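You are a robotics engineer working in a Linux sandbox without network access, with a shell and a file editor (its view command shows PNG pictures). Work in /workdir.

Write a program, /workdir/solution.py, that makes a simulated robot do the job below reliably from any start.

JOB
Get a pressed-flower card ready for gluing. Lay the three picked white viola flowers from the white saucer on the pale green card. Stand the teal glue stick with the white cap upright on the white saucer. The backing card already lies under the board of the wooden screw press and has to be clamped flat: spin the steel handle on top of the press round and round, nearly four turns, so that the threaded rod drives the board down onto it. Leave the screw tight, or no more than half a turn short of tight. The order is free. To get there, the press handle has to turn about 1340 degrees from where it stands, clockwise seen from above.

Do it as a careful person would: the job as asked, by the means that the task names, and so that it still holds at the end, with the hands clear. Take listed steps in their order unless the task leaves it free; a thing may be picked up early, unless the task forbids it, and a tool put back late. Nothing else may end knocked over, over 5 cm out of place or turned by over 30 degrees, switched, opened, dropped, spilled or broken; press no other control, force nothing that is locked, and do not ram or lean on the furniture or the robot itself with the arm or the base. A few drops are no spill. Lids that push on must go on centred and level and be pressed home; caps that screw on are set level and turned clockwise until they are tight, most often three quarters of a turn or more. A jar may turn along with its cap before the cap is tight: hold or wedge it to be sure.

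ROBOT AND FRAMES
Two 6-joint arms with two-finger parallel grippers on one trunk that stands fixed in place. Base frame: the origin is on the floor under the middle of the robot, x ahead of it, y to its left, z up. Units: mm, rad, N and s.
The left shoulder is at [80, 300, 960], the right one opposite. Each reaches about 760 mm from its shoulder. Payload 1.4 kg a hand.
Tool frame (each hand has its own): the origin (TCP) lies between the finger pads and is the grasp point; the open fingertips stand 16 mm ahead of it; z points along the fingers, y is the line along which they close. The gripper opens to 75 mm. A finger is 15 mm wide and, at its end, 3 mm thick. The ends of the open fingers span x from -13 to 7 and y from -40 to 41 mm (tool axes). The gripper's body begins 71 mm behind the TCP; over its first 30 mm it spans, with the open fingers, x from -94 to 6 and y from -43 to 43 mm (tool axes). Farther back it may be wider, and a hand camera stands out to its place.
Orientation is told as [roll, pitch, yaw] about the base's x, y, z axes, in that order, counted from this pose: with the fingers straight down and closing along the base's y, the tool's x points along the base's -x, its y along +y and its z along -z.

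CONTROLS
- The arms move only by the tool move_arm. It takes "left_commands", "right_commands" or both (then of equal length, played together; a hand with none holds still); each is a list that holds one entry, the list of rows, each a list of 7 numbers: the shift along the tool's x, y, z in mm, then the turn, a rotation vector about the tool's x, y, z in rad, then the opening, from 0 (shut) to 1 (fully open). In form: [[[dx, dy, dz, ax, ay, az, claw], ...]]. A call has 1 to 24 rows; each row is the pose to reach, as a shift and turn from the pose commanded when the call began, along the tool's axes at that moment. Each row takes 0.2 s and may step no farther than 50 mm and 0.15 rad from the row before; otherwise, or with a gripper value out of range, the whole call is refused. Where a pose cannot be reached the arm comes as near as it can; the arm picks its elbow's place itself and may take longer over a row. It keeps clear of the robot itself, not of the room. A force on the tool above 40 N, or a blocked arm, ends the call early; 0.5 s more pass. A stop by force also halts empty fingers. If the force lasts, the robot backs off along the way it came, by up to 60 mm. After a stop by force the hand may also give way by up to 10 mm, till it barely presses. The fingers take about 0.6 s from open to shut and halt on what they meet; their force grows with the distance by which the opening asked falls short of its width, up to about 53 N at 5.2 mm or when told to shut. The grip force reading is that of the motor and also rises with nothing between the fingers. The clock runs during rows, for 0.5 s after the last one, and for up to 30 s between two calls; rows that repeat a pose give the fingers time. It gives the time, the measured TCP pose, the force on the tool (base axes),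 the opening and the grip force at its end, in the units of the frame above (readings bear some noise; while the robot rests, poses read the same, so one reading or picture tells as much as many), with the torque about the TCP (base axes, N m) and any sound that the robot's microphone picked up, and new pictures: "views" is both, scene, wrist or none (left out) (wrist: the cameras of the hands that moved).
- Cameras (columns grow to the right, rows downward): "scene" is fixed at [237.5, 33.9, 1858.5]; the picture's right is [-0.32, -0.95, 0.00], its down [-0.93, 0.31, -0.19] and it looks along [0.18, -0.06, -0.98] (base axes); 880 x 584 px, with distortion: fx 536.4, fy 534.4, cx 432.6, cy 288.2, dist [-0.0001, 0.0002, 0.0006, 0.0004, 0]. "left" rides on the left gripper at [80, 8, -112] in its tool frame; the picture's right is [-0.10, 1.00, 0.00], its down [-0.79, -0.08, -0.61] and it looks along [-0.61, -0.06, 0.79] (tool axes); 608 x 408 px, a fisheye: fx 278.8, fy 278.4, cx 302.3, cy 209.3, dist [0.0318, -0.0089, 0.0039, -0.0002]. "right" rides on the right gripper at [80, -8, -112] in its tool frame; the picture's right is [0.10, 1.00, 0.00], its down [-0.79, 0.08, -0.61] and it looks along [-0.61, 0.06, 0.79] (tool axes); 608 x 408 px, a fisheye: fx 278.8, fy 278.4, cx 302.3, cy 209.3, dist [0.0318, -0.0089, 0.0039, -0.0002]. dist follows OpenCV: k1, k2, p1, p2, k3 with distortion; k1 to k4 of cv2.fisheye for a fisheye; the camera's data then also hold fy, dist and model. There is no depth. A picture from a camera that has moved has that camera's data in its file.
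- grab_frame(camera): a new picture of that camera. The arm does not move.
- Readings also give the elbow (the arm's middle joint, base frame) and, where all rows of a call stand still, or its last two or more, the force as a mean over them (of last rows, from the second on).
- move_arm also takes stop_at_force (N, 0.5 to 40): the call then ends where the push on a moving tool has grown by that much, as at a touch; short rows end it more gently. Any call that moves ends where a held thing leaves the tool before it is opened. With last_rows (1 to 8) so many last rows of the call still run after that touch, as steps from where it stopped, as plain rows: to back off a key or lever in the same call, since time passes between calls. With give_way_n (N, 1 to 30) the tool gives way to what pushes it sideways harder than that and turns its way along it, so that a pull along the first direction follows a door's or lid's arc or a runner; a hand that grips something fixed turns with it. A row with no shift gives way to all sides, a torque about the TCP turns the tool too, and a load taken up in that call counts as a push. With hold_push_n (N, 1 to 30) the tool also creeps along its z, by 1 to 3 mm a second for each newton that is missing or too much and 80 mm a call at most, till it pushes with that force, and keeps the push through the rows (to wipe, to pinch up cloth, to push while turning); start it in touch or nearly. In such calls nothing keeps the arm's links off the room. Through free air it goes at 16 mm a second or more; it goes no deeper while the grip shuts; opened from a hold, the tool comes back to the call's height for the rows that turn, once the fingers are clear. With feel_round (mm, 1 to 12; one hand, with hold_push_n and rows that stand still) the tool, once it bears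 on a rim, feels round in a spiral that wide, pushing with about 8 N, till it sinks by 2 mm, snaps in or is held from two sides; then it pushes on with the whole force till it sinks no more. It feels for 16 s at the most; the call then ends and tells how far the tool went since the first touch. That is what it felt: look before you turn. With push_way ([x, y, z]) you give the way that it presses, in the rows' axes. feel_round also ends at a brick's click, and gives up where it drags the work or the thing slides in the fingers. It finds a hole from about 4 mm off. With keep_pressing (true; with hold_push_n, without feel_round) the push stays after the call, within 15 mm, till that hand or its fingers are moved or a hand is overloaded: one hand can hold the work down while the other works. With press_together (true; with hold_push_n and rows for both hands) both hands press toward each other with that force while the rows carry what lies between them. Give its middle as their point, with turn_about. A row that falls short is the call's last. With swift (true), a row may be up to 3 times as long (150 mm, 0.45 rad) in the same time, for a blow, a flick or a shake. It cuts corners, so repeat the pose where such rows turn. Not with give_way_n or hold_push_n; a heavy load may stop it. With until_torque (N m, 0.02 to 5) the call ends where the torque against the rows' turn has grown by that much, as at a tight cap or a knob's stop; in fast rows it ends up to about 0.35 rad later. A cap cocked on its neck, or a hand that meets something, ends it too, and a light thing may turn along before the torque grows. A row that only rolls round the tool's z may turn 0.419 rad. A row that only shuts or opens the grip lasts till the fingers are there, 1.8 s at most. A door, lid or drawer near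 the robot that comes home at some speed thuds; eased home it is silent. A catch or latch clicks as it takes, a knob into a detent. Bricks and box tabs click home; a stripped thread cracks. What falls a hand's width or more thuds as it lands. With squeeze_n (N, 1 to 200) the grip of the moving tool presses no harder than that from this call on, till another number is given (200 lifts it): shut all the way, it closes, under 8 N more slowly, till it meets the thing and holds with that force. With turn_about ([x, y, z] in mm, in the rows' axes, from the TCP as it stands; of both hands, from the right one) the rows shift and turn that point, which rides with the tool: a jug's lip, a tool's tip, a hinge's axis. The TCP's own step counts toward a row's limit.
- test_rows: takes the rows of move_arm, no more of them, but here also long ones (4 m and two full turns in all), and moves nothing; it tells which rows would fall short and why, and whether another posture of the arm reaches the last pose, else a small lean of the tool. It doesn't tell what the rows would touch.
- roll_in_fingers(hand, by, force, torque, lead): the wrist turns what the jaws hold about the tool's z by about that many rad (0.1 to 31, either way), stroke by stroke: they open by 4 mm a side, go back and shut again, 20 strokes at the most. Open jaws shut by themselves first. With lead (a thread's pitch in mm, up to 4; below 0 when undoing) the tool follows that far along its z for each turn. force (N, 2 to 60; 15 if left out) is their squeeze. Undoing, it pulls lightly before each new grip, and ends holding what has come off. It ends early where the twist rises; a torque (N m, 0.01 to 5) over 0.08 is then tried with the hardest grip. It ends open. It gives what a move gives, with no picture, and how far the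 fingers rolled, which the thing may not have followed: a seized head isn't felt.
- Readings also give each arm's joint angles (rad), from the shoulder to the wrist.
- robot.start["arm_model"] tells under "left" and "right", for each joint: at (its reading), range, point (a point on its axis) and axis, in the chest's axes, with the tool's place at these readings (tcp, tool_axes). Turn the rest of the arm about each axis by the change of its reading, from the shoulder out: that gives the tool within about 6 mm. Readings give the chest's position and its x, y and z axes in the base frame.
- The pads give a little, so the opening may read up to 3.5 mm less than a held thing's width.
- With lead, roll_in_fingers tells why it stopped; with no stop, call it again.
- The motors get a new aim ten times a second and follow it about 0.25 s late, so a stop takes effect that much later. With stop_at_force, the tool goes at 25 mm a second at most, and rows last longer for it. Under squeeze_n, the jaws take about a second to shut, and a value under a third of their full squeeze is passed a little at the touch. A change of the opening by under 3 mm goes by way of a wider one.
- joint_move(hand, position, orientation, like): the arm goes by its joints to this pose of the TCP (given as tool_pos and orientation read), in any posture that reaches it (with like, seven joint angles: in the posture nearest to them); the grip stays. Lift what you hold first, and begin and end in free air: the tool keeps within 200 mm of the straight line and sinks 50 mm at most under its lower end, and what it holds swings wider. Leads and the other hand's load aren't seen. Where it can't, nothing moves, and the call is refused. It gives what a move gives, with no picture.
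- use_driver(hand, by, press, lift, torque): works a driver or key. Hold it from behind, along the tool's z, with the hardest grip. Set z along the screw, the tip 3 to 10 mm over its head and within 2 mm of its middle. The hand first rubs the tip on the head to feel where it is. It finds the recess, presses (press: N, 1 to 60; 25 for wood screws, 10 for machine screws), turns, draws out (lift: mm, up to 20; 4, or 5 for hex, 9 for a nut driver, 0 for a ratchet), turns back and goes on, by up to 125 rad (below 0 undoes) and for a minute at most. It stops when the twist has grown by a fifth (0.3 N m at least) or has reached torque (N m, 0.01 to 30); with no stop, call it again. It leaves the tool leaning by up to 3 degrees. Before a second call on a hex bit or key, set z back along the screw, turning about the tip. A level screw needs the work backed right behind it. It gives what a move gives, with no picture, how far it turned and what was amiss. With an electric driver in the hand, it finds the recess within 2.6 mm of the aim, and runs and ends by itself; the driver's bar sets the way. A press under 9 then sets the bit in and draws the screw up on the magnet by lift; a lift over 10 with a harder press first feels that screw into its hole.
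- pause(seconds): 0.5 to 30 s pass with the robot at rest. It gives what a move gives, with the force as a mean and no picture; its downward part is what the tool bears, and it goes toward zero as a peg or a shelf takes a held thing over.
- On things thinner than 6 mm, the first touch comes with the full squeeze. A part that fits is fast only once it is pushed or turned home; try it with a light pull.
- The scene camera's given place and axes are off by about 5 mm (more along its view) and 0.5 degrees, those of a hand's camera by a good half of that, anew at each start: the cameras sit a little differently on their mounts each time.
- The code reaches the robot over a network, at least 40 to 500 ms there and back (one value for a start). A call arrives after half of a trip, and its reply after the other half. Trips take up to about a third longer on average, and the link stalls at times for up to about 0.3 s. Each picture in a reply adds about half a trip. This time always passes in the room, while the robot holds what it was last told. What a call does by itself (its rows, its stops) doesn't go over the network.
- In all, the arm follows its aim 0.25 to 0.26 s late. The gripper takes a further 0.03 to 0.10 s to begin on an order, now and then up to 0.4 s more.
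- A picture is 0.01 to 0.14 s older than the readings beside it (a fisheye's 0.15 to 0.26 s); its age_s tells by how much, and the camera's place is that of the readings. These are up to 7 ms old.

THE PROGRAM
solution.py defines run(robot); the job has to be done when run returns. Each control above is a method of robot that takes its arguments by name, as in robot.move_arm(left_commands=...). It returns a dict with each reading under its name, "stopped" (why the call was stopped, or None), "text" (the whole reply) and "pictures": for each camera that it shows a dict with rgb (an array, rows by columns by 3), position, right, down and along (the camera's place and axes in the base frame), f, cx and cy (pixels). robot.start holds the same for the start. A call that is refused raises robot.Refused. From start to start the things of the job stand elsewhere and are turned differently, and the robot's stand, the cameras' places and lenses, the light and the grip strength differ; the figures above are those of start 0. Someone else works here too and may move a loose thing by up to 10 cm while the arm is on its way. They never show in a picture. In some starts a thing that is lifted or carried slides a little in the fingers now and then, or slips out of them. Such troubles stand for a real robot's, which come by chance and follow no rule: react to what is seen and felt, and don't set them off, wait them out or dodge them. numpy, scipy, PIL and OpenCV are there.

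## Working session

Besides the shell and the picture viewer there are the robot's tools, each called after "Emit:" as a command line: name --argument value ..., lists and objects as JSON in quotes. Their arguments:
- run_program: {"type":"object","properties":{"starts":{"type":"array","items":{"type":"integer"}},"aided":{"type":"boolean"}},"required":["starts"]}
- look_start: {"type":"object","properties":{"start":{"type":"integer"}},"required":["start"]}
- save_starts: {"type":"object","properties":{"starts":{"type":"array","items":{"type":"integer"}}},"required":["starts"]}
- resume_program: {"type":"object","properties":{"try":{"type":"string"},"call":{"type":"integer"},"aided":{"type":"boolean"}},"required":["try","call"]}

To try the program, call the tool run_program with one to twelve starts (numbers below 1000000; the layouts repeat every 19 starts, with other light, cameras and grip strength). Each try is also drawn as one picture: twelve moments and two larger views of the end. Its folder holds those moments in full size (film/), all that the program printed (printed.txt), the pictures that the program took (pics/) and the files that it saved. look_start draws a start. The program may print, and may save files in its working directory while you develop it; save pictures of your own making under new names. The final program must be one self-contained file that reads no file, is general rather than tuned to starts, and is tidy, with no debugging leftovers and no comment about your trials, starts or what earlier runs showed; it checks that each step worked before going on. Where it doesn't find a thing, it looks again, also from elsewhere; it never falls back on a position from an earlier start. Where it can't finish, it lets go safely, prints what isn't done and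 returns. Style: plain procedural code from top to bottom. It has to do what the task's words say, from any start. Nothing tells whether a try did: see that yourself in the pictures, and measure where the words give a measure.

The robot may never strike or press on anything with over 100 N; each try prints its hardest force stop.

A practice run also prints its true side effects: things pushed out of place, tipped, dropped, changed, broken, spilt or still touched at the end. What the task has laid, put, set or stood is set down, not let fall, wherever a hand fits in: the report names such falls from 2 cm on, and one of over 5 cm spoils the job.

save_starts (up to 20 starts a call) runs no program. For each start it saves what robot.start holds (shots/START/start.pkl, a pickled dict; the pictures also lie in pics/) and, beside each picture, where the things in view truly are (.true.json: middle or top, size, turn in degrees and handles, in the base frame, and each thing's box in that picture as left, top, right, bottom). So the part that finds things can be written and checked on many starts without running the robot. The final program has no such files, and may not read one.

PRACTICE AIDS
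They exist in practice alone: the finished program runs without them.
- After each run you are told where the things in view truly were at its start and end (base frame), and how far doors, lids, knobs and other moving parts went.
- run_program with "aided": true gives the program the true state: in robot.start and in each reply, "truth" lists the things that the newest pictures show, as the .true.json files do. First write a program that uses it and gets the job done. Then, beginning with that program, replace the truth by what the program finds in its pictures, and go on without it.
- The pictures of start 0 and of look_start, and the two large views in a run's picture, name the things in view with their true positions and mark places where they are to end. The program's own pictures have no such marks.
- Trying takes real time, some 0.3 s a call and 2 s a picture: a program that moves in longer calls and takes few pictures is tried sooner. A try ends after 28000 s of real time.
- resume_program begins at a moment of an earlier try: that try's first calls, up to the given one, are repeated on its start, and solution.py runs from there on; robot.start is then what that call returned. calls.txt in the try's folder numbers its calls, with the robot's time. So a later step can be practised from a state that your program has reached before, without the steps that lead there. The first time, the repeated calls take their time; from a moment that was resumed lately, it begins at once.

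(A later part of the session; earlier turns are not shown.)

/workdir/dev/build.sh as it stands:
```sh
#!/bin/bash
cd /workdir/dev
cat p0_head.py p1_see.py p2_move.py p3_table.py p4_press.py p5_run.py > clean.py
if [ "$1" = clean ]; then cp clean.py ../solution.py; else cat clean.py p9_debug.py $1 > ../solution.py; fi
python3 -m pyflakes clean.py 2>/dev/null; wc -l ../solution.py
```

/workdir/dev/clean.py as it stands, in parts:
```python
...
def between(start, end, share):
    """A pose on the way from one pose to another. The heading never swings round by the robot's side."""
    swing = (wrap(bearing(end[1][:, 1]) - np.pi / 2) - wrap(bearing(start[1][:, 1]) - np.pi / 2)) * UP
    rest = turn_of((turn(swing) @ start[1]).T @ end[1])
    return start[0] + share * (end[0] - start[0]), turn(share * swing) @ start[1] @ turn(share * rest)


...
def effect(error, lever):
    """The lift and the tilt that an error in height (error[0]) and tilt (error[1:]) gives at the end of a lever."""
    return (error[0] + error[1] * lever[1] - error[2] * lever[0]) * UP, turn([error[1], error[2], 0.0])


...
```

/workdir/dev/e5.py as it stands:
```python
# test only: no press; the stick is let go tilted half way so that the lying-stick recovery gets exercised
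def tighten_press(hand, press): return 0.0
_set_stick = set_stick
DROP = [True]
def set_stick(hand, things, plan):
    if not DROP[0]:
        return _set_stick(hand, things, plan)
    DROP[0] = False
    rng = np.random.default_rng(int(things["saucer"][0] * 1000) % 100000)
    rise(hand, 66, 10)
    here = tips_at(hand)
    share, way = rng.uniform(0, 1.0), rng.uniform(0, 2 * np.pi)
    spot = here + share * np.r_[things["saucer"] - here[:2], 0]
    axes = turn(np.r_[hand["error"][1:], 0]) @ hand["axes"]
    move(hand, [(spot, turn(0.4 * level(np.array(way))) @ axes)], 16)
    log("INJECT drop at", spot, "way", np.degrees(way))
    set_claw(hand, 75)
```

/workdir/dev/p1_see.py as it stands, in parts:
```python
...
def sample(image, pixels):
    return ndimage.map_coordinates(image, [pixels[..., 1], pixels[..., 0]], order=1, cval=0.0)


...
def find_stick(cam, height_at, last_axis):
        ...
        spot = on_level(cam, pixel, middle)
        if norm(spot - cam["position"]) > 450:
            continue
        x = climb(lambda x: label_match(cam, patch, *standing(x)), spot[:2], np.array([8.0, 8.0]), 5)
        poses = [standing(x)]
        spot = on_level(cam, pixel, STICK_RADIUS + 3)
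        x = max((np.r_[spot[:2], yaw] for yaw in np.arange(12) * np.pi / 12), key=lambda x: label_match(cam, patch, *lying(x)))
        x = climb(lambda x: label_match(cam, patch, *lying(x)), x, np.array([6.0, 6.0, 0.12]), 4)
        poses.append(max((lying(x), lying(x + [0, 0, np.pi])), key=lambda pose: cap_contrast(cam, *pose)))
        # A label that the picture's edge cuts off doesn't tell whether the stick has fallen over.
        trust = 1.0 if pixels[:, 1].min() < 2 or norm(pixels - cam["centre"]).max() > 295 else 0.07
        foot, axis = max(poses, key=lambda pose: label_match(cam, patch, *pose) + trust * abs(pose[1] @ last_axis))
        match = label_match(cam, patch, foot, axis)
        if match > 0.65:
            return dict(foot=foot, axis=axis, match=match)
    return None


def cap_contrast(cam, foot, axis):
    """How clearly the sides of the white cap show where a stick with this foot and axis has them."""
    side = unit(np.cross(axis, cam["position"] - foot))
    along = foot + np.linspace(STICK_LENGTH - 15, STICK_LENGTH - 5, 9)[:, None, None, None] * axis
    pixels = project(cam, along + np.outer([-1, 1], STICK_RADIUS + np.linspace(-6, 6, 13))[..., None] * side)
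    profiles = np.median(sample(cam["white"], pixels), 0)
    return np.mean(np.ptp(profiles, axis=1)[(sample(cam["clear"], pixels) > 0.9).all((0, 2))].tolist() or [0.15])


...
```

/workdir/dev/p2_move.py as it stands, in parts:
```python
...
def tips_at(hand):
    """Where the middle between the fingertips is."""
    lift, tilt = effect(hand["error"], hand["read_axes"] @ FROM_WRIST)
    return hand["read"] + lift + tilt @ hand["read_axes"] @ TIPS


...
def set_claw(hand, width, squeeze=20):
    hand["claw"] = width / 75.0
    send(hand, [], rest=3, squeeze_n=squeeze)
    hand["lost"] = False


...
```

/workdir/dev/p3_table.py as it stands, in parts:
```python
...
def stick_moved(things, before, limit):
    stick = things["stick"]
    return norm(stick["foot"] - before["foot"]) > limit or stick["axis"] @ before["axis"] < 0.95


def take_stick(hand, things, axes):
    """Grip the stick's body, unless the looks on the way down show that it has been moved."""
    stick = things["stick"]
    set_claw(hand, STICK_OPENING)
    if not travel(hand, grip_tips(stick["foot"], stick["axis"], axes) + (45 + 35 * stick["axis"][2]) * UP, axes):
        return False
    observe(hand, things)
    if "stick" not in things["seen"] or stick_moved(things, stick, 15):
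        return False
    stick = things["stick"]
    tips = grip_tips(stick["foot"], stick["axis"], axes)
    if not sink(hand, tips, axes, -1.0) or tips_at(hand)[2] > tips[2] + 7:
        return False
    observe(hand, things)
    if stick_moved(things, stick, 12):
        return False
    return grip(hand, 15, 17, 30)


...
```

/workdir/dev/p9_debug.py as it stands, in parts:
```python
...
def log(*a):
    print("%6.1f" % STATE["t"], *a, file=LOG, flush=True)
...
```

```bash
cd /workdir/runs && show(){ awk -v a=$2 -v b=$3 '$1>=a && $1<=b' $1/trace.txt | grep "find_stick\|find_saucer\|find_card" | sed 's/  */ /g' | cut -c1-170; }; show 016_start25 266 274; echo; show 016_start1 190 240; grep -n "grab_frame" 016_start25/calls.txt | awk '$2>265 && $2<275'; grep -n "grab_frame" 016_start1/calls.txt | awk '$2>190 && $2<240'
```

```text
 266.2 find_saucer {'pose': [354.7, 181.9], 'error': [-2.4, -0.034, 0.01], 'share': 1.0, 'extent': 0.97} 
 266.2 find_stick {'foot': [363.4, 226.3, 785.0], 'axis': [-0.2, -0.976, -0.088], 'match': 0.85} 
 273.5 find_saucer {'pose': [330.6, 170.1], 'error': [2.671, 0.03, 0.039], 'share': 1.0, 'extent': 0.59} 
 273.5 find_stick {'foot': [341.5, 215.9, 785.7], 'axis': [-0.199, -0.974, -0.106], 'match': 0.8} 

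 190.8 find_saucer {'pose': [434.5, 177.9], 'error': [-1.96, -0.0, -0.011], 'share': 1.0, 'extent': 0.57} 
 190.8 find_stick {'foot': [410.9, 91.1, 772.5], 'axis': [0.707, -0.707, 0.0], 'match': 0.92} 
 195.7 find_saucer {'pose': [433.5, 181.6], 'error': [4.094, -0.006, 0.003], 'share': 1.0, 'extent': 0.45} 
 195.7 find_card {'pose': [506.276, -17.981, 0.815], 'error': [-0.911, 0.019, 0.011], 'share': 0.9, 'extent': 0.36} 
 195.7 find_stick {'foot': [408.9, 93.4, 772.5], 'axis': [0.718, -0.696, 0.0], 'match': 0.89} 
 204.8 find_saucer None 
 204.8 find_card None 
 204.8 find_stick {'foot': [460.6, 43.4, 772.5], 'axis': [-0.707, 0.707, 0.0], 'match': 0.91} 
 212.8 find_saucer {'pose': [435.4, 182.7], 'error': [-2.44, -0.002, -0.002], 'share': 1.0, 'extent': 0.45} 
 212.8 find_card {'pose': [510.412, -14.48, 0.806], 'error': [0.812, 0.017, 0.004], 'share': 0.95, 'extent': 0.85} 
 212.8 find_stick {'foot': [410.9, 94.1, 772.5], 'axis': [0.728, -0.686, 0.0], 'match': 0.92} 
 216.7 find_saucer {'pose': [434.6, 183.3], 'error': [0.657, -0.004, 0.007], 'share': 1.0, 'extent': 0.42} 
 216.7 find_card {'pose': [508.851, -14.452, 0.816], 'error': [0.258, 0.013, 0.01], 'share': 0.93, 'extent': 0.59} 
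 216.7 find_stick {'foot': [411.1, 95.8, 772.5], 'axis': [0.707, -0.707, 0.0], 'match': 0.9} 
 225.9 find_saucer {'pose': [433.9, 183.6], 'error': [0.206, 0.002, 0.008], 'share': 1.0, 'extent': 0.41} 
 225.9 find_card None 
 225.9 find_stick {'foot': [461.4, 44.9, 772.5], 'axis': [-0.707, 0.707, 0.0], 'match': 0.93} 
 234.3 find_saucer {'pose': [434.1, 181.4], 'error': [-0.197, -0.003, -0.016], 'share': 1.0, 'extent': 0.56} 
 234.3 find_card {'pose': [508.787, -15.787, 0.802], 'error': [0.565, 0.017, 0.001], 'share': 0.95, 'extent': 0.92} 
 234.3 find_stick {'foot': [409.2, 93.2, 772.5], 'axis': [0.718, -0.696, 0.0], 'match': 0.91} 
 239.3 find_saucer {'pose': [434.7, 182.1], 'error': [0.362, -0.015, 0.026], 'share': 1.0, 'extent': 0.39} 
 239.3 find_card {'pose': [510.163, -14.266, 0.819], 'error': [0.227, 0.018, 0.003], 'share': 0.94, 'extent': 0.77} 
 239.3 find_stick {'foot': [466.2, 41.8, 772.5], 'axis': [-0.728, 0.686, 0.0], 'match': 0.87} 
184:184 266.6 s grab_frame
187:187 273.9 s grab_frame
149:149 191.0 s grab_frame
152:152 195.9 s grab_frame
162:162 205.0 s grab_frame
168:168 213.0 s grab_frame
171:171 216.9 s grab_frame
181:181 226.1 s grab_frame
187:187 234.4 s grab_frame
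190:190 239.5 s grab_frame
```

```bash
cd /workdir/dev && python3 - <<'E'
def sub(f,a,b):
    s=open(f).read(); assert s.count(a)==1,(f,a,s.count(a)); open(f,'w').write(s.replace(a,b))
sub('p1_see.py','''key=lambda pose: cap_contrast(cam, *pose)))''','''key=lambda pose: cap_contrast(cam, *pose, last_axis)))''')
sub('p1_see.py','''def cap_contrast(cam, foot, axis):
    """How clearly the sides of the white cap show where a stick with this foot and axis has them."""''','''def cap_contrast(cam, foot, axis, last_axis):
    """How clearly the white cap's sides show where this stick has them. If they are hidden, its last axis counts."""''')
sub('p1_see.py','''    return np.mean(np.ptp(profiles, axis=1)[(sample(cam["clear"], pixels) > 0.9).all((0, 2))].tolist() or [0.15])''','''    shown = (sample(cam["clear"], pixels) > 0.9).all((0, 2))
    return np.ptp(profiles, axis=1)[shown].mean() if shown.any() else 0.25 + 0.25 * axis @ last_axis''')
sub('p3_table.py','''stick_moved(things, stick, 15):''','''stick_moved(things, stick, 35):''')
E
cat > e7.py <<'E'
# test only: as e5, but the flowers are only taken out of the way once (kept for speed: nothing)
E
rm e7.py; ./build.sh e5.py
```

```text
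1268 ../solution.py
```

Emit:
run_program --starts '[25,1,3,4,8,13]' --aided true

```text
start 25: the program ran to its end; ended at 333 s after 225 calls; force stops 0; side effects: none; picture: runs/017_start25/film.png
truly, at the start (base frame, mm): picked viola flower middle [336.0, 202.0, 769.0], turned 135.0 degrees; green mount board top [480.0, 64.0, 761.0], turned 134.0 degrees; picked viola flower middle [343.0, 159.0, 769.0], turned 135.0 degrees; picked viola flower middle [378.0, 194.0, 769.0], turned 135.0 degrees; glue stick middle [311.0, 42.0, 802.0], turned 135.0 degrees; saucer middle [354.0, 184.0, 770.0], turned 135.0 degrees; press handle middle [613.0, -103.0, 981.0], turned to 1080.0 degrees (shut 0.0, open 2520.0); pencil with a grey lead middle [383.0, 424.0, 833.0], turned -87.0 degrees; pencil with a brown lead middle [369.0, 425.0, 834.0], turned -121.0 degrees; eight-b graphite pencil middle [351.0, 434.0, 842.0], turned -95.0 degrees; pencil with a green lead middle [416.0, 440.0, 838.0], turned 18.0 degrees; charcoal pencil middle [344.0, 440.0, 847.0], turned 57.0 degrees; pencil with a violet lead middle [425.0, 456.0, 842.0], turned -23.0 degrees; pencil with a yellow lead middle [361.0, 447.0, 821.0], turned -99.0 degrees; pencil with a slate grey lead middle [345.0, 453.0, 844.0], turned -122.0 degrees; four-b graphite pencil middle [337.0, 453.0, 844.0], turned -159.0 degrees
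truly, at the end (base frame, mm): picked viola flower middle [430.0, 79.0, 764.0], turned 117.0 degrees; green mount board top [478.0, 66.0, 761.0], turned 134.0 degrees; picked viola flower middle [468.0, 54.0, 764.0], turned -80.0 degrees; picked viola flower middle [456.0, 108.0, 764.0], turned 85.0 degrees; glue stick middle [358.0, 190.0, 808.0], turned -61.0 degrees; saucer middle [353.0, 185.0, 770.0], turned 135.0 degrees; press handle middle [613.0, -103.0, 981.0], turned to 1080.0 degrees (shut 0.0, open 2520.0); glue stick cap middle [358.0, 190.0, 847.0], turned -61.0 degrees; pencil with a grey lead middle [383.0, 424.0, 833.0], turned -87.0 degrees; pencil with a brown lead middle [369.0, 425.0, 834.0], turned -121.0 degrees; eight-b graphite pencil middle [351.0, 434.0, 842.0], turned -95.0 degrees; pencil with a green lead middle [416.0, 440.0, 838.0], turned 18.0 degrees; pencil with a violet lead middle [425.0, 456.0, 842.0], turned -23.0 degrees; pencil with a sky blue lead middle [428.0, 464.0, 843.0], turned -4.0 degrees; pencil with a yellow lead middle [361.0, 447.0, 821.0], turned -99.0 degrees; pencil with an orange lead middle [405.0, 475.0, 826.0], turned 36.0 degrees
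truly, parts that move: press handle turns from 0 (shut) to 2520 (open) degrees: 1080 at the start, 1080 to 1080 on the way, 1080 at the end; press platen slides from 0 (shut) to 70 (open) mm: 30 at the start, 30 to 30 on the way, 30 at the end
The press handle has been turned by 0 degrees.
Not done: the press is not screwed down.

start 1: the program ran to its end; ended at 352 s after 277 calls; force stops 0; side effects: none; picture: runs/017_start1/film.png
truly, at the start (base frame, mm): picked viola flower middle [407.0, 202.0, 769.0], turned 135.0 degrees; green mount board top [512.0, -14.0, 761.0], turned -132.0 degrees; picked viola flower middle [414.0, 159.0, 769.0], turned 135.0 degrees; picked viola flower middle [449.0, 194.0, 769.0], turned 135.0 degrees; glue stick middle [382.0, 42.0, 802.0], turned 135.0 degrees; saucer middle [424.0, 184.0, 770.0], turned 135.0 degrees; press handle middle [683.0, -103.0, 981.0], turned to 1080.0 degrees (shut 0.0, open 2520.0); charcoal pencil middle [414.0, 440.0, 847.0], turned 57.0 degrees; pencil with a brown lead middle [440.0, 425.0, 834.0], turned -121.0 degrees; eight-b graphite pencil middle [422.0, 434.0, 842.0], turned -95.0 degrees; pencil with a grey lead middle [453.0, 424.0, 833.0], turned -87.0 degrees; four-b graphite pencil middle [408.0, 453.0, 844.0], turned -159.0 degrees; pencil with a slate grey lead middle [416.0, 453.0, 844.0], turned -122.0 degrees; ebony graphite pencil middle [405.0, 461.0, 850.0], turned -171.0 degrees; pencil with a yellow lead middle [432.0, 447.0, 821.0], turned -99.0 degrees; two-b graphite pencil middle [405.0, 469.0, 847.0], turned 1.0 degrees
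truly, at the end (base frame, mm): picked viola flower middle [499.0, 1.0, 764.0], turned -161.0 degrees; green mount board top [510.0, -10.0, 761.0], turned -132.0 degrees; picked viola flower middle [527.0, 30.0, 764.0], turned -169.0 degrees; picked viola flower middle [495.0, -51.0, 764.0], turned 63.0 degrees; glue stick middle [429.0, 178.0, 808.0], turned -152.0 degrees; saucer middle [424.0, 183.0, 770.0], turned 135.0 degrees; press handle middle [683.0, -103.0, 981.0], turned to 1080.0 degrees (shut 0.0, open 2520.0); glue stick cap middle [429.0, 178.0, 847.0], turned -152.0 degrees; charcoal pencil middle [414.0, 440.0, 847.0], turned 57.0 degrees; eight-b graphite pencil middle [422.0, 434.0, 842.0], turned -95.0 degrees; pencil with a brown lead middle [440.0, 425.0, 834.0], turned -121.0 degrees; pencil with a grey lead middle [453.0, 424.0, 833.0], turned -87.0 degrees; four-b graphite pencil middle [408.0, 453.0, 844.0], turned -159.0 degrees; pencil with a slate grey lead middle [416.0, 453.0, 844.0], turned -122.0 degrees; pencil with a green lead middle [487.0, 440.0, 838.0], turned 18.0 degrees; pencil with a yellow lead middle [432.0, 447.0, 821.0], turned -99.0 degrees
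truly, parts that move: press handle turns from 0 (shut) to 2520 (open) degrees: 1080 at the start, 1080 to 1080 on the way, 1080 at the end; press platen slides from 0 (shut) to 70 (open) mm: 30 at the start, 30 to 30 on the way, 30 at the end
The press handle has been turned by 0 degrees.
Not done: the press is not screwed down.

start 3: the program ran to its end; ended at 277 s after 222 calls; force stops 0; side effects: none; picture: runs/017_start3/film.png
truly, at the start (base frame, mm): picked viola flower middle [336.0, 202.0, 769.0], turned 135.0 degrees; green mount board top [464.0, 45.0, 761.0], turned 122.0 degrees; picked viola flower middle [343.0, 159.0, 769.0], turned 135.0 degrees; picked viola flower middle [378.0, 194.0, 769.0], turned 135.0 degrees; glue stick middle [311.0, 42.0, 802.0], turned 135.0 degrees; saucer middle [354.0, 184.0, 770.0], turned 135.0 degrees; press handle middle [613.0, -103.0, 981.0], turned to 1080.0 degrees (shut 0.0, open 2520.0); pencil with a grey lead middle [383.0, 424.0, 833.0], turned -87.0 degrees; pencil with a brown lead middle [369.0, 425.0, 834.0], turned -121.0 degrees; eight-b graphite pencil middle [351.0, 434.0, 842.0], turned -95.0 degrees; pencil with a green lead middle [416.0, 440.0, 838.0], turned 18.0 degrees; charcoal pencil middle [344.0, 440.0, 847.0], turned 57.0 degrees; pencil with a violet lead middle [425.0, 456.0, 842.0], turned -23.0 degrees; pencil with a slate grey lead middle [345.0, 453.0, 844.0], turned -122.0 degrees; pencil with a yellow lead middle [361.0, 447.0, 821.0], turned -99.0 degrees; four-b graphite pencil middle [337.0, 453.0, 844.0], turned -159.0 degrees
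truly, at the end (base frame, mm): picked viola flower middle [473.0, -2.0, 764.0], turned 178.0 degrees; green mount board top [460.0, 45.0, 761.0], turned 122.0 degrees; picked viola flower middle [450.0, 37.0, 764.0], turned -94.0 degrees; picked viola flower middle [448.0, 91.0, 764.0], turned 75.0 degrees; glue stick middle [355.0, 193.0, 808.0], turned 120.0 degrees; saucer middle [356.0, 184.0, 770.0], turned 136.0 degrees; press handle middle [613.0, -103.0, 981.0], turned to 1080.0 degrees (shut 0.0, open 2520.0); glue stick cap middle [355.0, 193.0, 847.0], turned 120.0 degrees; pencil with a grey lead middle [383.0, 424.0, 833.0], turned -87.0 degrees; charcoal pencil middle [344.0, 440.0, 847.0], turned 57.0 degrees; pencil with a brown lead middle [369.0, 425.0, 834.0], turned -121.0 degrees; eight-b graphite pencil middle [351.0, 434.0, 842.0], turned -95.0 degrees; pencil with a green lead middle [416.0, 440.0, 838.0], turned 18.0 degrees; pencil with a violet lead middle [425.0, 456.0, 842.0], turned -23.0 degrees; pencil with a slate grey lead middle [345.0, 453.0, 844.0], turned -122.0 degrees; four-b graphite pencil middle [337.0, 453.0, 844.0], turned -159.0 degrees
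truly, parts that move: press handle turns from 0 (shut) to 2520 (open) degrees: 1080 at the start, 1080 to 1080 on the way, 1080 at the end; press platen slides from 0 (shut) to 70 (open) mm: 30 at the start, 30 to 30 on the way, 30 at the end
The press handle has been turned by 0 degrees.
Not done: the press is not screwed down.

start 4: the program ran to its end; ended at 237 s after 188 calls; force stops 0; side effects: none; picture: runs/017_start4/film.png
truly, at the start (base frame, mm): picked viola flower middle [336.0, 202.0, 769.0], turned 135.0 degrees; green mount board top [518.0, 88.0, 761.0], turned -157.0 degrees; picked viola flower middle [343.0, 159.0, 769.0], turned 135.0 degrees; picked viola flower middle [378.0, 194.0, 769.0], turned 135.0 degrees; glue stick middle [311.0, 42.0, 802.0], turned 135.0 degrees; saucer middle [354.0, 184.0, 770.0], turned 135.0 degrees; press handle middle [613.0, -103.0, 981.0], turned to 1080.0 degrees (shut 0.0, open 2520.0); pencil with a grey lead middle [383.0, 424.0, 833.0], turned -87.0 degrees; pencil with a brown lead middle [369.0, 425.0, 834.0], turned -121.0 degrees; eight-b graphite pencil middle [351.0, 434.0, 842.0], turned -95.0 degrees; pencil with a green lead middle [416.0, 440.0, 838.0], turned 18.0 degrees; charcoal pencil middle [344.0, 440.0, 847.0], turned 57.0 degrees; pencil with a violet lead middle [425.0, 456.0, 842.0], turned -23.0 degrees; pencil with a slate grey lead middle [345.0, 453.0, 844.0], turned -122.0 degrees; four-b graphite pencil middle [337.0, 453.0, 844.0], turned -159.0 degrees; pencil with a yellow lead middle [361.0, 447.0, 821.0], turned -99.0 degrees
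truly, at the end (base frame, mm): picked viola flower middle [528.0, 79.0, 764.0], turned 167.0 degrees; green mount board top [521.0, 98.0, 761.0], turned -158.0 degrees; picked viola flower middle [550.0, 129.0, 764.0], turned -135.0 degrees; picked viola flower middle [471.0, 96.0, 764.0], turned 84.0 degrees; glue stick middle [359.0, 184.0, 808.0], turned 162.0 degrees; saucer middle [355.0, 184.0, 770.0], turned 135.0 degrees; press handle middle [613.0, -103.0, 981.0], turned to 1080.0 degrees (shut 0.0, open 2520.0); glue stick cap middle [359.0, 184.0, 847.0], turned 162.0 degrees; pencil with a grey lead middle [383.0, 424.0, 833.0], turned -87.0 degrees; pencil with a brown lead middle [369.0, 425.0, 834.0], turned -121.0 degrees; eight-b graphite pencil middle [351.0, 434.0, 842.0], turned -95.0 degrees; pencil with a green lead middle [416.0, 440.0, 838.0], turned 18.0 degrees; pencil with a violet lead middle [425.0, 456.0, 842.0], turned -23.0 degrees; pencil with a sky blue lead middle [428.0, 464.0, 843.0], turned -4.0 degrees; pencil with a yellow lead middle [361.0, 447.0, 821.0], turned -99.0 degrees; pencil with an orange lead middle [405.0, 475.0, 826.0], turned 36.0 degrees
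truly, parts that move: press handle turns from 0 (shut) to 2520 (open) degrees: 1080 at the start, 1080 to 1080 on the way, 1080 at the end; press platen slides from 0 (shut) to 70 (open) mm: 30 at the start, 30 to 30 on the way, 30 at the end
The press handle has been turned by 0 degrees.
Not done: the press is not screwed down.

start 8: the program ran to its end; ended at 287 s after 235 calls; force stops 0; side effects: none; picture: runs/017_start8/film.png
truly, at the start (base frame, mm): picked viola flower middle [301.0, 166.0, 769.0], turned 135.0 degrees; green mount board top [381.0, -50.0, 761.0], turned -118.0 degrees; picked viola flower middle [308.0, 124.0, 769.0], turned 135.0 degrees; picked viola flower middle [343.0, 159.0, 769.0], turned 135.0 degrees; glue stick middle [276.0, 7.0, 802.0], turned 135.0 degrees; saucer middle [318.0, 148.0, 770.0], turned 135.0 degrees; press handle middle [577.0, -139.0, 981.0], turned to 1080.0 degrees (shut 0.0, open 2520.0); pencil with a grey lead middle [347.0, 389.0, 833.0], turned -87.0 degrees; pencil with a green lead middle [381.0, 405.0, 838.0], turned 18.0 degrees; pencil with a brown lead middle [334.0, 390.0, 834.0], turned -121.0 degrees; pencil with a violet lead middle [390.0, 421.0, 842.0], turned -23.0 degrees; eight-b graphite pencil middle [316.0, 398.0, 842.0], turned -95.0 degrees; pencil with a sky blue lead middle [392.0, 429.0, 843.0], turned -4.0 degrees; charcoal pencil middle [308.0, 405.0, 847.0], turned 57.0 degrees; pencil with a yellow lead middle [326.0, 412.0, 821.0], turned -99.0 degrees; pencil with a light blue lead middle [379.0, 439.0, 827.0], turned 32.0 degrees
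truly, at the end (base frame, mm): picked viola flower middle [384.0, 1.0, 764.0], turned 125.0 degrees; green mount board top [385.0, -43.0, 761.0], turned -118.0 degrees; picked viola flower middle [355.0, -74.0, 764.0], turned -144.0 degrees; picked viola flower middle [414.0, -14.0, 764.0], turned 66.0 degrees; glue stick middle [324.0, 152.0, 808.0], turned -119.0 degrees; saucer middle [319.0, 147.0, 770.0], turned 135.0 degrees; press handle middle [577.0, -139.0, 981.0], turned to 1080.0 degrees (shut 0.0, open 2520.0); pencil with a green lead middle [381.0, 405.0, 838.0], turned 18.0 degrees; pencil with a grey lead middle [347.0, 389.0, 833.0], turned -87.0 degrees; pencil with a brown lead middle [334.0, 390.0, 834.0], turned -121.0 degrees; pencil with a violet lead middle [390.0, 421.0, 842.0], turned -23.0 degrees; charcoal pencil middle [308.0, 405.0, 847.0], turned 57.0 degrees; eight-b graphite pencil middle [316.0, 398.0, 842.0], turned -95.0 degrees; pencil with a sky blue lead middle [392.0, 429.0, 843.0], turned -4.0 degrees; pencil with a slate grey lead middle [310.0, 418.0, 844.0], turned -122.0 degrees; glue stick cap middle [324.0, 152.0, 847.0], turned -119.0 degrees
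truly, parts that move: press handle turns from 0 (shut) to 2520 (open) degrees: 1080 at the start, 1080 to 1080 on the way, 1080 at the end; press platen slides from 0 (shut) to 70 (open) mm: 30 at the start, 30 to 30 on the way, 30 at the end
The press handle has been turned by 0 degrees.
Not done: the press is not screwed down.

start 13: the program ran to its end; ended at 263 s after 222 calls; force stops 0; side effects: none; picture: runs/017_start13/film.png
truly, at the start (base frame, mm): picked viola flower middle [265.0, 202.0, 769.0], turned 135.0 degrees; green mount board top [406.0, 71.0, 761.0], turned -131.0 degrees; picked viola flower middle [272.0, 159.0, 769.0], turned 135.0 degrees; picked viola flower middle [308.0, 194.0, 769.0], turned 135.0 degrees; glue stick middle [240.0, 42.0, 802.0], turned 135.0 degrees; saucer middle [283.0, 184.0, 770.0], turned 135.0 degrees; press handle middle [542.0, -103.0, 981.0], turned to 1080.0 degrees (shut 0.0, open 2520.0); pencil with a green lead middle [346.0, 440.0, 838.0], turned 18.0 degrees; pencil with a grey lead middle [312.0, 424.0, 833.0], turned -87.0 degrees; pencil with a violet lead middle [355.0, 456.0, 842.0], turned -23.0 degrees; pencil with a brown lead middle [298.0, 425.0, 834.0], turned -121.0 degrees; pencil with a sky blue lead middle [357.0, 464.0, 843.0], turned -4.0 degrees; eight-b graphite pencil middle [281.0, 434.0, 842.0], turned -95.0 degrees; charcoal pencil middle [273.0, 440.0, 847.0], turned 57.0 degrees; pencil with a light blue lead middle [343.0, 474.0, 827.0], turned 32.0 degrees; pencil with an orange lead middle [334.0, 475.0, 826.0], turned 36.0 degrees
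truly, at the end (base frame, mm): picked viola flower middle [422.0, 61.0, 764.0], turned -146.0 degrees; green mount board top [405.0, 74.0, 761.0], turned -131.0 degrees; picked viola flower middle [419.0, 117.0, 764.0], turned -140.0 degrees; picked viola flower middle [362.0, 57.0, 764.0], turned 68.0 degrees; glue stick middle [276.0, 186.0, 808.0], turned 151.0 degrees; saucer middle [285.0, 183.0, 770.0], turned 135.0 degrees; press handle middle [542.0, -103.0, 981.0], turned to 1080.0 degrees (shut 0.0, open 2520.0); pencil with a green lead middle [346.0, 440.0, 838.0], turned 18.0 degrees; pencil with a grey lead middle [312.0, 424.0, 833.0], turned -87.0 degrees; pencil with a violet lead middle [355.0, 456.0, 842.0], turned -23.0 degrees; glue stick cap middle [276.0, 186.0, 847.0], turned 151.0 degrees; pencil with a brown lead middle [298.0, 425.0, 834.0], turned -121.0 degrees; pencil with a sky blue lead middle [357.0, 464.0, 843.0], turned -4.0 degrees; pencil with a light blue lead middle [343.0, 474.0, 827.0], turned 32.0 degrees; pencil with an orange lead middle [334.0, 475.0, 826.0], turned 36.0 degrees; pencil with a yellow lead middle [291.0, 447.0, 821.0], turned -99.0 degrees
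truly, parts that move: press handle turns from 0 (shut) to 2520 (open) degrees: 1080 at the start, 1080 to 1080 on the way, 1080 at the end; press platen slides from 0 (shut) to 70 (open) mm: 30 at the start, 30 to 30 on the way, 30 at the end
The press handle has been turned by 0 degrees.
Not done: the press is not screwed down.
```

```bash
cd /workdir/dev && cat > e7.py <<'E'
# test only: no press, no stick; every other flower carry ends with the flower dropped on the way
def tighten_press(hand, press): return 0.0
def stand_stick(hand, things): return True
def stick_stands(things): return True
_carry = carry
N = [0]
def carry(hand, tips, axes, hang, blocks):
    N[0] += 1
    if N[0] not in (1, 3, 5):
        return _carry(hand, tips, axes, hang, blocks)
    rng = np.random.default_rng(int(tips[0] * 1000) % 100000)
    here = tips_at(hand)
    share = rng.uniform(0.05, 0.7)
    _carry(hand, *between((here, effect(hand["error"], np.zeros(3))[1] @ hand["axes"]), (tips, axes), share), hang, blocks)
    log("INJECT drop at", tips_at(hand), share)
    set_claw(hand, 45); set_claw(hand, 0, 4)
    return False
E
./build.sh e7.py
```

```text
1268 ../solution.py
```

Emit:
run_program --starts '[5,6,9,12,16]' --aided true

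```text
start 5: the program ran to its end; ended at 261 s after 215 calls; force stops 0; side effects: none; picture: runs/018_start5/film.png
truly, at the start (base frame, mm): picked viola flower middle [301.0, 166.0, 769.0], turned 135.0 degrees; green mount board top [460.0, 6.0, 761.0], turned -136.0 degrees; picked viola flower middle [308.0, 124.0, 769.0], turned 135.0 degrees; picked viola flower middle [343.0, 159.0, 769.0], turned 135.0 degrees; glue stick middle [276.0, 7.0, 802.0], turned 135.0 degrees; saucer middle [318.0, 148.0, 770.0], turned 135.0 degrees; press handle middle [577.0, -139.0, 981.0], turned to 1080.0 degrees (shut 0.0, open 2520.0); pencil with a grey lead middle [347.0, 389.0, 833.0], turned -87.0 degrees; pencil with a green lead middle [381.0, 405.0, 838.0], turned 18.0 degrees; pencil with a brown lead middle [334.0, 390.0, 834.0], turned -121.0 degrees; pencil with a violet lead middle [390.0, 421.0, 842.0], turned -23.0 degrees; eight-b graphite pencil middle [316.0, 398.0, 842.0], turned -95.0 degrees; pencil with a sky blue lead middle [392.0, 429.0, 843.0], turned -4.0 degrees; charcoal pencil middle [308.0, 405.0, 847.0], turned 57.0 degrees; pencil with a yellow lead middle [326.0, 412.0, 821.0], turned -99.0 degrees; pencil with a light blue lead middle [379.0, 439.0, 827.0], turned 32.0 degrees
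truly, at the end (base frame, mm): picked viola flower middle [472.0, 48.0, 764.0], turned 170.0 degrees; green mount board top [459.0, 5.0, 761.0], turned -136.0 degrees; picked viola flower middle [416.0, -11.0, 764.0], turned 146.0 degrees; picked viola flower middle [452.0, 20.0, 764.0], turned 27.0 degrees; glue stick middle [276.0, 7.0, 802.0], turned 135.0 degrees; saucer middle [319.0, 149.0, 770.0], turned 135.0 degrees; press handle middle [577.0, -139.0, 981.0], turned to 1080.0 degrees (shut 0.0, open 2520.0); pencil with a green lead middle [381.0, 405.0, 838.0], turned 18.0 degrees; pencil with a grey lead middle [347.0, 389.0, 833.0], turned -87.0 degrees; pencil with a violet lead middle [390.0, 421.0, 842.0], turned -23.0 degrees; pencil with a brown lead middle [334.0, 390.0, 834.0], turned -121.0 degrees; charcoal pencil middle [308.0, 405.0, 847.0], turned 57.0 degrees; eight-b graphite pencil middle [316.0, 398.0, 842.0], turned -95.0 degrees; pencil with a sky blue lead middle [392.0, 429.0, 843.0], turned -4.0 degrees; pencil with a light blue lead middle [379.0, 439.0, 827.0], turned 32.0 degrees; pencil with an orange lead middle [370.0, 439.0, 826.0], turned 36.0 degrees
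truly, parts that move: press handle turns from 0 (shut) to 2520 (open) degrees: 1080 at the start, 1080 to 1080 on the way, 1080 at the end; press platen slides from 0 (shut) to 70 (open) mm: 30 at the start, 30 to 30 on the way, 30 at the end
The press handle has been turned by 0 degrees.
Not done: the press is not screwed down.

start 6: the program ran to its end; ended at 370 s after 282 calls; force stops 0; side effects: picked viola flower was let fall 3 cm into its place; picture: runs/018_start6/film.png
truly, at the start (base frame, mm): picked viola flower middle [336.0, 202.0, 769.0], turned 135.0 degrees; green mount board top [480.0, 64.0, 761.0], turned 134.0 degrees; picked viola flower middle [343.0, 159.0, 769.0], turned 135.0 degrees; picked viola flower middle [378.0, 194.0, 769.0], turned 135.0 degrees; glue stick middle [311.0, 42.0, 802.0], turned 135.0 degrees; saucer middle [354.0, 184.0, 770.0], turned 135.0 degrees; press handle middle [613.0, -103.0, 981.0], turned to 1080.0 degrees (shut 0.0, open 2520.0); pencil with a grey lead middle [383.0, 424.0, 833.0], turned -87.0 degrees; pencil with a brown lead middle [369.0, 425.0, 834.0], turned -121.0 degrees; eight-b graphite pencil middle [351.0, 434.0, 842.0], turned -95.0 degrees; pencil with a green lead middle [416.0, 440.0, 838.0], turned 18.0 degrees; charcoal pencil middle [344.0, 440.0, 847.0], turned 57.0 degrees; pencil with a violet lead middle [425.0, 456.0, 842.0], turned -23.0 degrees; pencil with a yellow lead middle [361.0, 447.0, 821.0], turned -99.0 degrees; pencil with a slate grey lead middle [345.0, 453.0, 844.0], turned -122.0 degrees; four-b graphite pencil middle [337.0, 453.0, 844.0], turned -159.0 degrees
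truly, at the end (base frame, mm): picked viola flower middle [462.0, 60.0, 764.0], turned -133.0 degrees; green mount board top [477.0, 67.0, 761.0], turned 134.0 degrees; picked viola flower middle [419.0, 88.0, 764.0], turned -135.0 degrees; picked viola flower middle [472.0, 106.0, 764.0], turned 37.0 degrees; glue stick middle [311.0, 42.0, 802.0], turned 135.0 degrees; saucer middle [354.0, 186.0, 770.0], turned 137.0 degrees; press handle middle [613.0, -103.0, 981.0], turned to 1080.0 degrees (shut 0.0, open 2520.0); ribbed pencil pot middle [381.0, 469.0, 800.0], turned 135.0 degrees; six-b graphite pencil middle [364.0, 501.0, 827.0], turned 116.0 degrees; hb graphite pencil middle [371.0, 513.0, 839.0], turned 95.0 degrees; glue stick cap middle [311.0, 42.0, 841.0], turned 135.0 degrees; low left viola flower middle [220.0, 553.0, 951.0], turned 135.0 degrees; mount board card middle [477.0, 67.0, 761.0], turned 137.0 degrees; press platen middle [622.0, -113.0, 831.0], slid to 30.0 (shut 0.0, open 70.0); rubber mallet middle [464.0, 574.0, 779.0], turned -180.0 degrees; mount board card middle [672.0, 219.0, 783.0], turned 142.0 degrees
truly, parts that move: press handle turns from 0 (shut) to 2520 (open) degrees: 1080 at the start, 1080 to 1080 on the way, 1080 at the end; press platen slides from 0 (shut) to 70 (open) mm: 30 at the start, 30 to 30 on the way, 30 at the end
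The press handle has been turned by 0 degrees.
Not done: the press is not screwed down.
Not done: only 2 of the three flowers are seen on the card.

start 9: the program ran to its end; ended at 325 s after 263 calls; force stops 0; side effects: none; picture: runs/018_start9/film.png
truly, at the start (base frame, mm): picked viola flower middle [371.0, 237.0, 769.0], turned 135.0 degrees; green mount board top [494.0, 107.0, 761.0], turned 38.0 degrees; picked viola flower middle [378.0, 194.0, 769.0], turned 135.0 degrees; picked viola flower middle [414.0, 230.0, 769.0], turned 135.0 degrees; glue stick middle [346.0, 78.0, 802.0], turned 135.0 degrees; saucer middle [389.0, 219.0, 770.0], turned 135.0 degrees; press handle middle [648.0, -68.0, 981.0], turned to 1080.0 degrees (shut 0.0, open 2520.0); pencil with a brown lead middle [404.0, 461.0, 834.0], turned -121.0 degrees; pencil with a grey lead middle [418.0, 460.0, 833.0], turned -87.0 degrees; eight-b graphite pencil middle [387.0, 469.0, 842.0], turned -95.0 degrees; charcoal pencil middle [379.0, 476.0, 847.0], turned 57.0 degrees; pencil with a green lead middle [452.0, 475.0, 838.0], turned 18.0 degrees; four-b graphite pencil middle [372.0, 488.0, 844.0], turned -159.0 degrees; pencil with a slate grey lead middle [380.0, 489.0, 844.0], turned -122.0 degrees; pencil with a yellow lead middle [397.0, 483.0, 821.0], turned -99.0 degrees; ebony graphite pencil middle [370.0, 496.0, 850.0], turned -171.0 degrees
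truly, at the end (base frame, mm): picked viola flower middle [505.0, 93.0, 764.0], turned 168.0 degrees; green mount board top [496.0, 110.0, 761.0], turned 38.0 degrees; picked viola flower middle [543.0, 120.0, 764.0], turned -162.0 degrees; picked viola flower middle [451.0, 95.0, 764.0], turned 131.0 degrees; glue stick middle [346.0, 78.0, 802.0], turned 135.0 degrees; saucer middle [391.0, 217.0, 770.0], turned 136.0 degrees; press handle middle [648.0, -68.0, 981.0], turned to 1080.0 degrees (shut 0.0, open 2520.0); charcoal pencil middle [379.0, 476.0, 847.0], turned 57.0 degrees; pencil with a brown lead middle [404.0, 461.0, 834.0], turned -121.0 degrees; pencil with a grey lead middle [418.0, 460.0, 833.0], turned -87.0 degrees; eight-b graphite pencil middle [387.0, 469.0, 842.0], turned -95.0 degrees; pencil with a green lead middle [452.0, 475.0, 838.0], turned 18.0 degrees; four-b graphite pencil middle [372.0, 488.0, 844.0], turned -159.0 degrees; pencil with a slate grey lead middle [380.0, 489.0, 844.0], turned -122.0 degrees; ebony graphite pencil middle [370.0, 496.0, 850.0], turned -171.0 degrees; two-b graphite pencil middle [369.0, 504.0, 847.0], turned 1.0 degrees
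truly, parts that move: press handle turns from 0 (shut) to 2520 (open) degrees: 1080 at the start, 1080 to 1080 on the way, 1080 at the end; press platen slides from 0 (shut) to 70 (open) mm: 30 at the start, 30 to 30 on the way, 30 at the end
The press handle has been turned by 0 degrees.
Not done: the press is not screwed down.

start 12: the program ran to its end; ended at 412 s after 267 calls; force stops 0; side effects: none; picture: runs/018_start12/film.png
truly, at the start (base frame, mm): picked viola flower middle [336.0, 202.0, 769.0], turned 135.0 degrees; green mount board top [426.0, -6.0, 761.0], turned -155.0 degrees; picked viola flower middle [343.0, 159.0, 769.0], turned 135.0 degrees; picked viola flower middle [378.0, 194.0, 769.0], turned 135.0 degrees; glue stick middle [311.0, 42.0, 802.0], turned 135.0 degrees; saucer middle [354.0, 184.0, 770.0], turned 135.0 degrees; press handle middle [613.0, -103.0, 981.0], turned to 1080.0 degrees (shut 0.0, open 2520.0); pencil with a grey lead middle [383.0, 424.0, 833.0], turned -87.0 degrees; pencil with a brown lead middle [369.0, 425.0, 834.0], turned -121.0 degrees; pencil with a green lead middle [416.0, 440.0, 838.0], turned 18.0 degrees; eight-b graphite pencil middle [351.0, 434.0, 842.0], turned -95.0 degrees; charcoal pencil middle [344.0, 440.0, 847.0], turned 57.0 degrees; pencil with a violet lead middle [425.0, 456.0, 842.0], turned -23.0 degrees; pencil with a slate grey lead middle [345.0, 453.0, 844.0], turned -122.0 degrees; pencil with a yellow lead middle [361.0, 447.0, 821.0], turned -99.0 degrees; four-b graphite pencil middle [337.0, 453.0, 844.0], turned -159.0 degrees
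truly, at the end (base frame, mm): picked viola flower middle [417.0, 86.0, 763.0], turned -108.0 degrees; green mount board top [423.0, -7.0, 761.0], turned -155.0 degrees; picked viola flower middle [396.0, -46.0, 764.0], turned -172.0 degrees; picked viola flower middle [412.0, 12.0, 764.0], turned 109.0 degrees; glue stick middle [311.0, 42.0, 802.0], turned 135.0 degrees; saucer middle [353.0, 184.0, 770.0], turned 136.0 degrees; press handle middle [613.0, -103.0, 981.0], turned to 1080.0 degrees (shut 0.0, open 2520.0); charcoal pencil middle [344.0, 440.0, 847.0], turned 57.0 degrees; eight-b graphite pencil middle [351.0, 434.0, 842.0], turned -95.0 degrees; pencil with a green lead middle [416.0, 440.0, 838.0], turned 18.0 degrees; pencil with a violet lead middle [425.0, 456.0, 842.0], turned -23.0 degrees; pencil with a slate grey lead middle [345.0, 453.0, 844.0], turned -122.0 degrees; four-b graphite pencil middle [337.0, 453.0, 844.0], turned -159.0 degrees; pencil with a sky blue lead middle [428.0, 464.0, 843.0], turned -4.0 degrees; ebony graphite pencil middle [334.0, 461.0, 850.0], turned -171.0 degrees; two-b graphite pencil middle [334.0, 469.0, 847.0], turned 1.0 degrees
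truly, parts that move: press handle turns from 0 (shut) to 2520 (open) degrees: 1080 at the start, 1080 to 1080 on the way, 1080 at the end; press platen slides from 0 (shut) to 70 (open) mm: 30 at the start, 30 to 30 on the way, 30 at the end
The press handle has been turned by 0 degrees.
Not done: the press is not screwed down.
Not done: only 2 of the three flowers are seen on the card.

start 16: the program ran to its end; ended at 259 s after 215 calls; force stops 0; side effects: none; picture: runs/018_start16/film.png
truly, at the start (base frame, mm): picked viola flower middle [371.0, 237.0, 769.0], turned 135.0 degrees; green mount board top [542.0, 153.0, 761.0], turned -134.0 degrees; picked viola flower middle [378.0, 194.0, 769.0], turned 135.0 degrees; picked viola flower middle [414.0, 230.0, 769.0], turned 135.0 degrees; glue stick middle [346.0, 78.0, 802.0], turned 135.0 degrees; saucer middle [389.0, 219.0, 770.0], turned 135.0 degrees; press handle middle [648.0, -68.0, 981.0], turned to 1080.0 degrees (shut 0.0, open 2520.0); pencil with a brown lead middle [404.0, 461.0, 834.0], turned -121.0 degrees; pencil with a grey lead middle [418.0, 460.0, 833.0], turned -87.0 degrees; eight-b graphite pencil middle [387.0, 469.0, 842.0], turned -95.0 degrees; charcoal pencil middle [379.0, 476.0, 847.0], turned 57.0 degrees; pencil with a green lead middle [452.0, 475.0, 838.0], turned 18.0 degrees; four-b graphite pencil middle [372.0, 488.0, 844.0], turned -159.0 degrees; pencil with a slate grey lead middle [380.0, 489.0, 844.0], turned -122.0 degrees; pencil with a yellow lead middle [397.0, 483.0, 821.0], turned -99.0 degrees; ebony graphite pencil middle [370.0, 496.0, 850.0], turned -171.0 degrees
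truly, at the end (base frame, mm): picked viola flower middle [558.0, 147.0, 764.0], turned 69.0 degrees; green mount board top [547.0, 159.0, 761.0], turned -134.0 degrees; picked viola flower middle [510.0, 137.0, 764.0], turned -138.0 degrees; picked viola flower middle [563.0, 201.0, 764.0], turned 169.0 degrees; glue stick middle [346.0, 78.0, 802.0], turned 135.0 degrees; saucer middle [389.0, 219.0, 770.0], turned 135.0 degrees; press handle middle [648.0, -68.0, 981.0], turned to 1080.0 degrees (shut 0.0, open 2520.0); charcoal pencil middle [379.0, 476.0, 847.0], turned 57.0 degrees; pencil with a brown lead middle [404.0, 461.0, 834.0], turned -121.0 degrees; pencil with a grey lead middle [418.0, 460.0, 833.0], turned -87.0 degrees; eight-b graphite pencil middle [387.0, 469.0, 842.0], turned -95.0 degrees; pencil with a green lead middle [452.0, 475.0, 838.0], turned 18.0 degrees; four-b graphite pencil middle [372.0, 488.0, 844.0], turned -159.0 degrees; pencil with a slate grey lead middle [380.0, 489.0, 844.0], turned -122.0 degrees; ebony graphite pencil middle [370.0, 496.0, 850.0], turned -171.0 degrees; two-b graphite pencil middle [369.0, 504.0, 847.0], turned 1.0 degrees
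truly, parts that move: press handle turns from 0 (shut) to 2520 (open) degrees: 1080 at the start, 1080 to 1080 on the way, 1080 at the end; press platen slides from 0 (shut) to 70 (open) mm: 30 at the start, 30 to 30 on the way, 30 at the end
The press handle has been turned by 0 degrees.
Not done: the press is not screwed down.
```

```bash
cd /workdir/runs && for s in 6 12; do echo == $s; grep "INJECT\|take_flower\|true picked\|find_flowers" 018_start$s/trace.txt | awk '/true picked/{t=t" "$6$7$8"t"$10; next} /find_flowers/{f=$0; tt=t; t=""; next} {print "      last:" f " TRUE" tt; print}' | sed 's/  */ /g; s/\.0,/,/g' | cut -c1-210 | tail -16; grep "find_flowers" 018_start$s/trace.txt | tail -12 | cut -c1-130; done
```

```text
== 6
 last: 36.0 find_flowers [[345.2, 151, 770.0], [337, 192.9, 770.0], [379.3, 186.7, 770.0]] TRUE [336,202,770.0]t2 [343,159,771.0]t2 [378,195,770.0]t2
 40.0 take_flower True tips [381.8 187.9 765.3] w 29.0
 last: 36.0 find_flowers [[345.2, 151, 770.0], [337, 192.9, 770.0], [379.3, 186.7, 770.0]] TRUE [336,202,770.0]t2 [343,159,771.0]t2 [378,195,770.0]t2
 43.5 INJECT drop at [425.6 137.7 802.7] 0.5373822021523362
 last: 81.8 find_flowers [[343.7, 147.5, 770.0], [431.1, 136.1, 764.5]] TRUE [336,202,769.0]t0 [344,160,769.0]t0 [448,141,764.0]t175
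 85.5 take_flower True tips [435.9 132.1 748.2] w 28.8
 last: 137.2 find_flowers [[331.6, 188.1, 770.0], [340.2, 147.1, 770.0]] TRUE [336,202,769.0]t0 [344,160,769.0]t0 [474,104,764.0]t180
 140.2 take_flower True tips [340. 149.4 765.6] w 30.0
 last: 137.2 find_flowers [[331.6, 188.1, 770.0], [340.2, 147.1, 770.0]] TRUE [336,202,769.0]t0 [344,160,769.0]t0 [474,104,764.0]t180
 144.6 INJECT drop at [395.7 106.6 800.8] 0.453088552351546
 last: 204.4 find_flowers [[335.4, 196.7, 770.0]] TRUE [336,203,770.0]t8 [421,86,764.0]t180 [474,104,764.0]t180
 207.6 take_flower True tips [339.8 200. 764.8] w 28.6
 last: 252.1 find_flowers [[459.3, 95.2, 764.5], [455.4, 46.5, 764.5]] TRUE [462,60,764.0]t0 [419,88,764.0]t180 [472,106,764.0]t180
 252.1 take_flower False tips [430.9 84.4 801.8] w 46.8
 341.6 find_flowers [[465.6, 92.3, 764.5], [457.6, 45.0, 764.5]] 
 344.5 find_flowers [[467.3, 104.6, 764.5]] 
 346.2 find_flowers [[469.0, 103.7, 764.5]] 
 348.2 find_flowers [[465.5, 94.2, 764.5], [458.6, 46.6, 764.5]] 
 350.4 find_flowers [] 
 353.1 find_flowers [[468.4, 59.5, 764.5]] 
 355.2 find_flowers [] 
 358.2 find_flowers [[456.0, 44.1, 764.5]] 
 360.4 find_flowers [[464.6, 82.1, 764.5], [456.8, 35.3, 764.5]] 
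 362.7 find_flowers [[455.5, 103.4, 764.5], [447.8, 57.6, 764.5]] 
 365.2 find_flowers [[470.4, 49.4, 764.5]] 
 367.5 find_flowers [[479.1, 107.1, 764.5], [470.9, 60.3, 764.5]] 
== 12
 last: 41.5 find_flowers [[344.7, 160.8, 770.0], [339.8, 203.3, 770.0], [381.8, 194.6, 770.0]] TRUE [336,202,770.0]t1 [343,159,770.0]t1 [379,194,769.0]t1
 45.0 take_flower True tips [385. 194. 766.4] w 28.6
 last: 41.5 find_flowers [[344.7, 160.8, 770.0], [339.8, 203.3, 770.0], [381.8, 194.6, 770.0]] TRUE [336,202,770.0]t1 [343,159,770.0]t1 [379,194,769.0]t1
 48.8 INJECT drop at [398.4 130.9 799.6] 0.33851718412379833
 last: 88.8 find_flowers [[343.2, 198.7, 770.0], [347.6, 156.5, 770.0], [382.2, 148.1, 775.3]] TRUE [337,201,771.0]t2 [344,159,770.0]t2 [379,152,773.0]t14
 92.3 take_flower True tips [383.5 146.4 770.3] w 29.0
 last: 144.1 find_flowers [[341.2, 194.6, 770.0], [346.1, 153.5, 770.0]] TRUE [336,200,769.0]t0 [343,159,769.0]t0 [414,11,764.0]t0
 148.1 take_flower True tips [343.8 155.7 766.1] w 29.7
 last: 144.1 find_flowers [[341.2, 194.6, 770.0], [346.1, 153.5, 770.0]] TRUE [336,200,769.0]t0 [343,159,769.0]t0 [414,11,764.0]t0
 151.7 INJECT drop at [355.1 109.9 798.6] 0.22625258721293212
 last: 193.5 find_flowers [[342.9, 195.9, 770.0], [359.2, 140.3, 774.0]] TRUE [337,200,769.0]t0 [357,143,773.0]t16 [414,11,764.0]t0
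 197.0 take_flower True tips [359.6 140.5 767.7] w 29.5
 last: 250.7 find_flowers [[340.9, 198.2, 770.0]] TRUE [337,200,769.0]t0 [396,-46,764.0]t0 [412,12,764.0]t0
 254.7 take_flower True tips [342. 198.4 765.8] w 28.6
 last: 250.7 find_flowers [[340.9, 198.2, 770.0]] TRUE [337,200,769.0]t0 [396,-46,764.0]t0 [412,12,764.0]t0
 258.9 INJECT drop at [395.9 108.8 802.1] 0.502935724953055
 376.2 find_flowers [[417.4, 5.4, 764.5], [394.2, -49.5, 764.5]] 
 379.6 find_flowers [[410.4, 8.3, 764.5], [387.7, -44.9, 764.5]] 
 381.9 find_flowers [[411.2, 7.7, 764.5]] 
 384.4 find_flowers [[415.621, 1.651, 764.5], [392.7, -53.2, 764.5]] 
 387.1 find_flowers [] 
 390.2 find_flowers [[411.4, 18.2, 764.5], [388.8, -34.2, 764.5]] 
 393.0 find_flowers [] 
 396.7 find_flowers [[418.8, 5.4, 764.5], [395.6, -49.4, 764.5]] 
 399.2 find_flowers [[420.8, 3.8, 764.5], [398.0, -51.4, 764.5]] 
 401.8 find_flowers [[417.465, 0.052, 764.5], [394.4, -55.0, 764.5]] 
 404.7 find_flowers [[418.6, 10.9, 764.5], [395.9, -44.1, 764.5]] 
 407.4 find_flowers [[420.944, 0.678, 764.5], [398.1, -55.3, 764.5]] 
```

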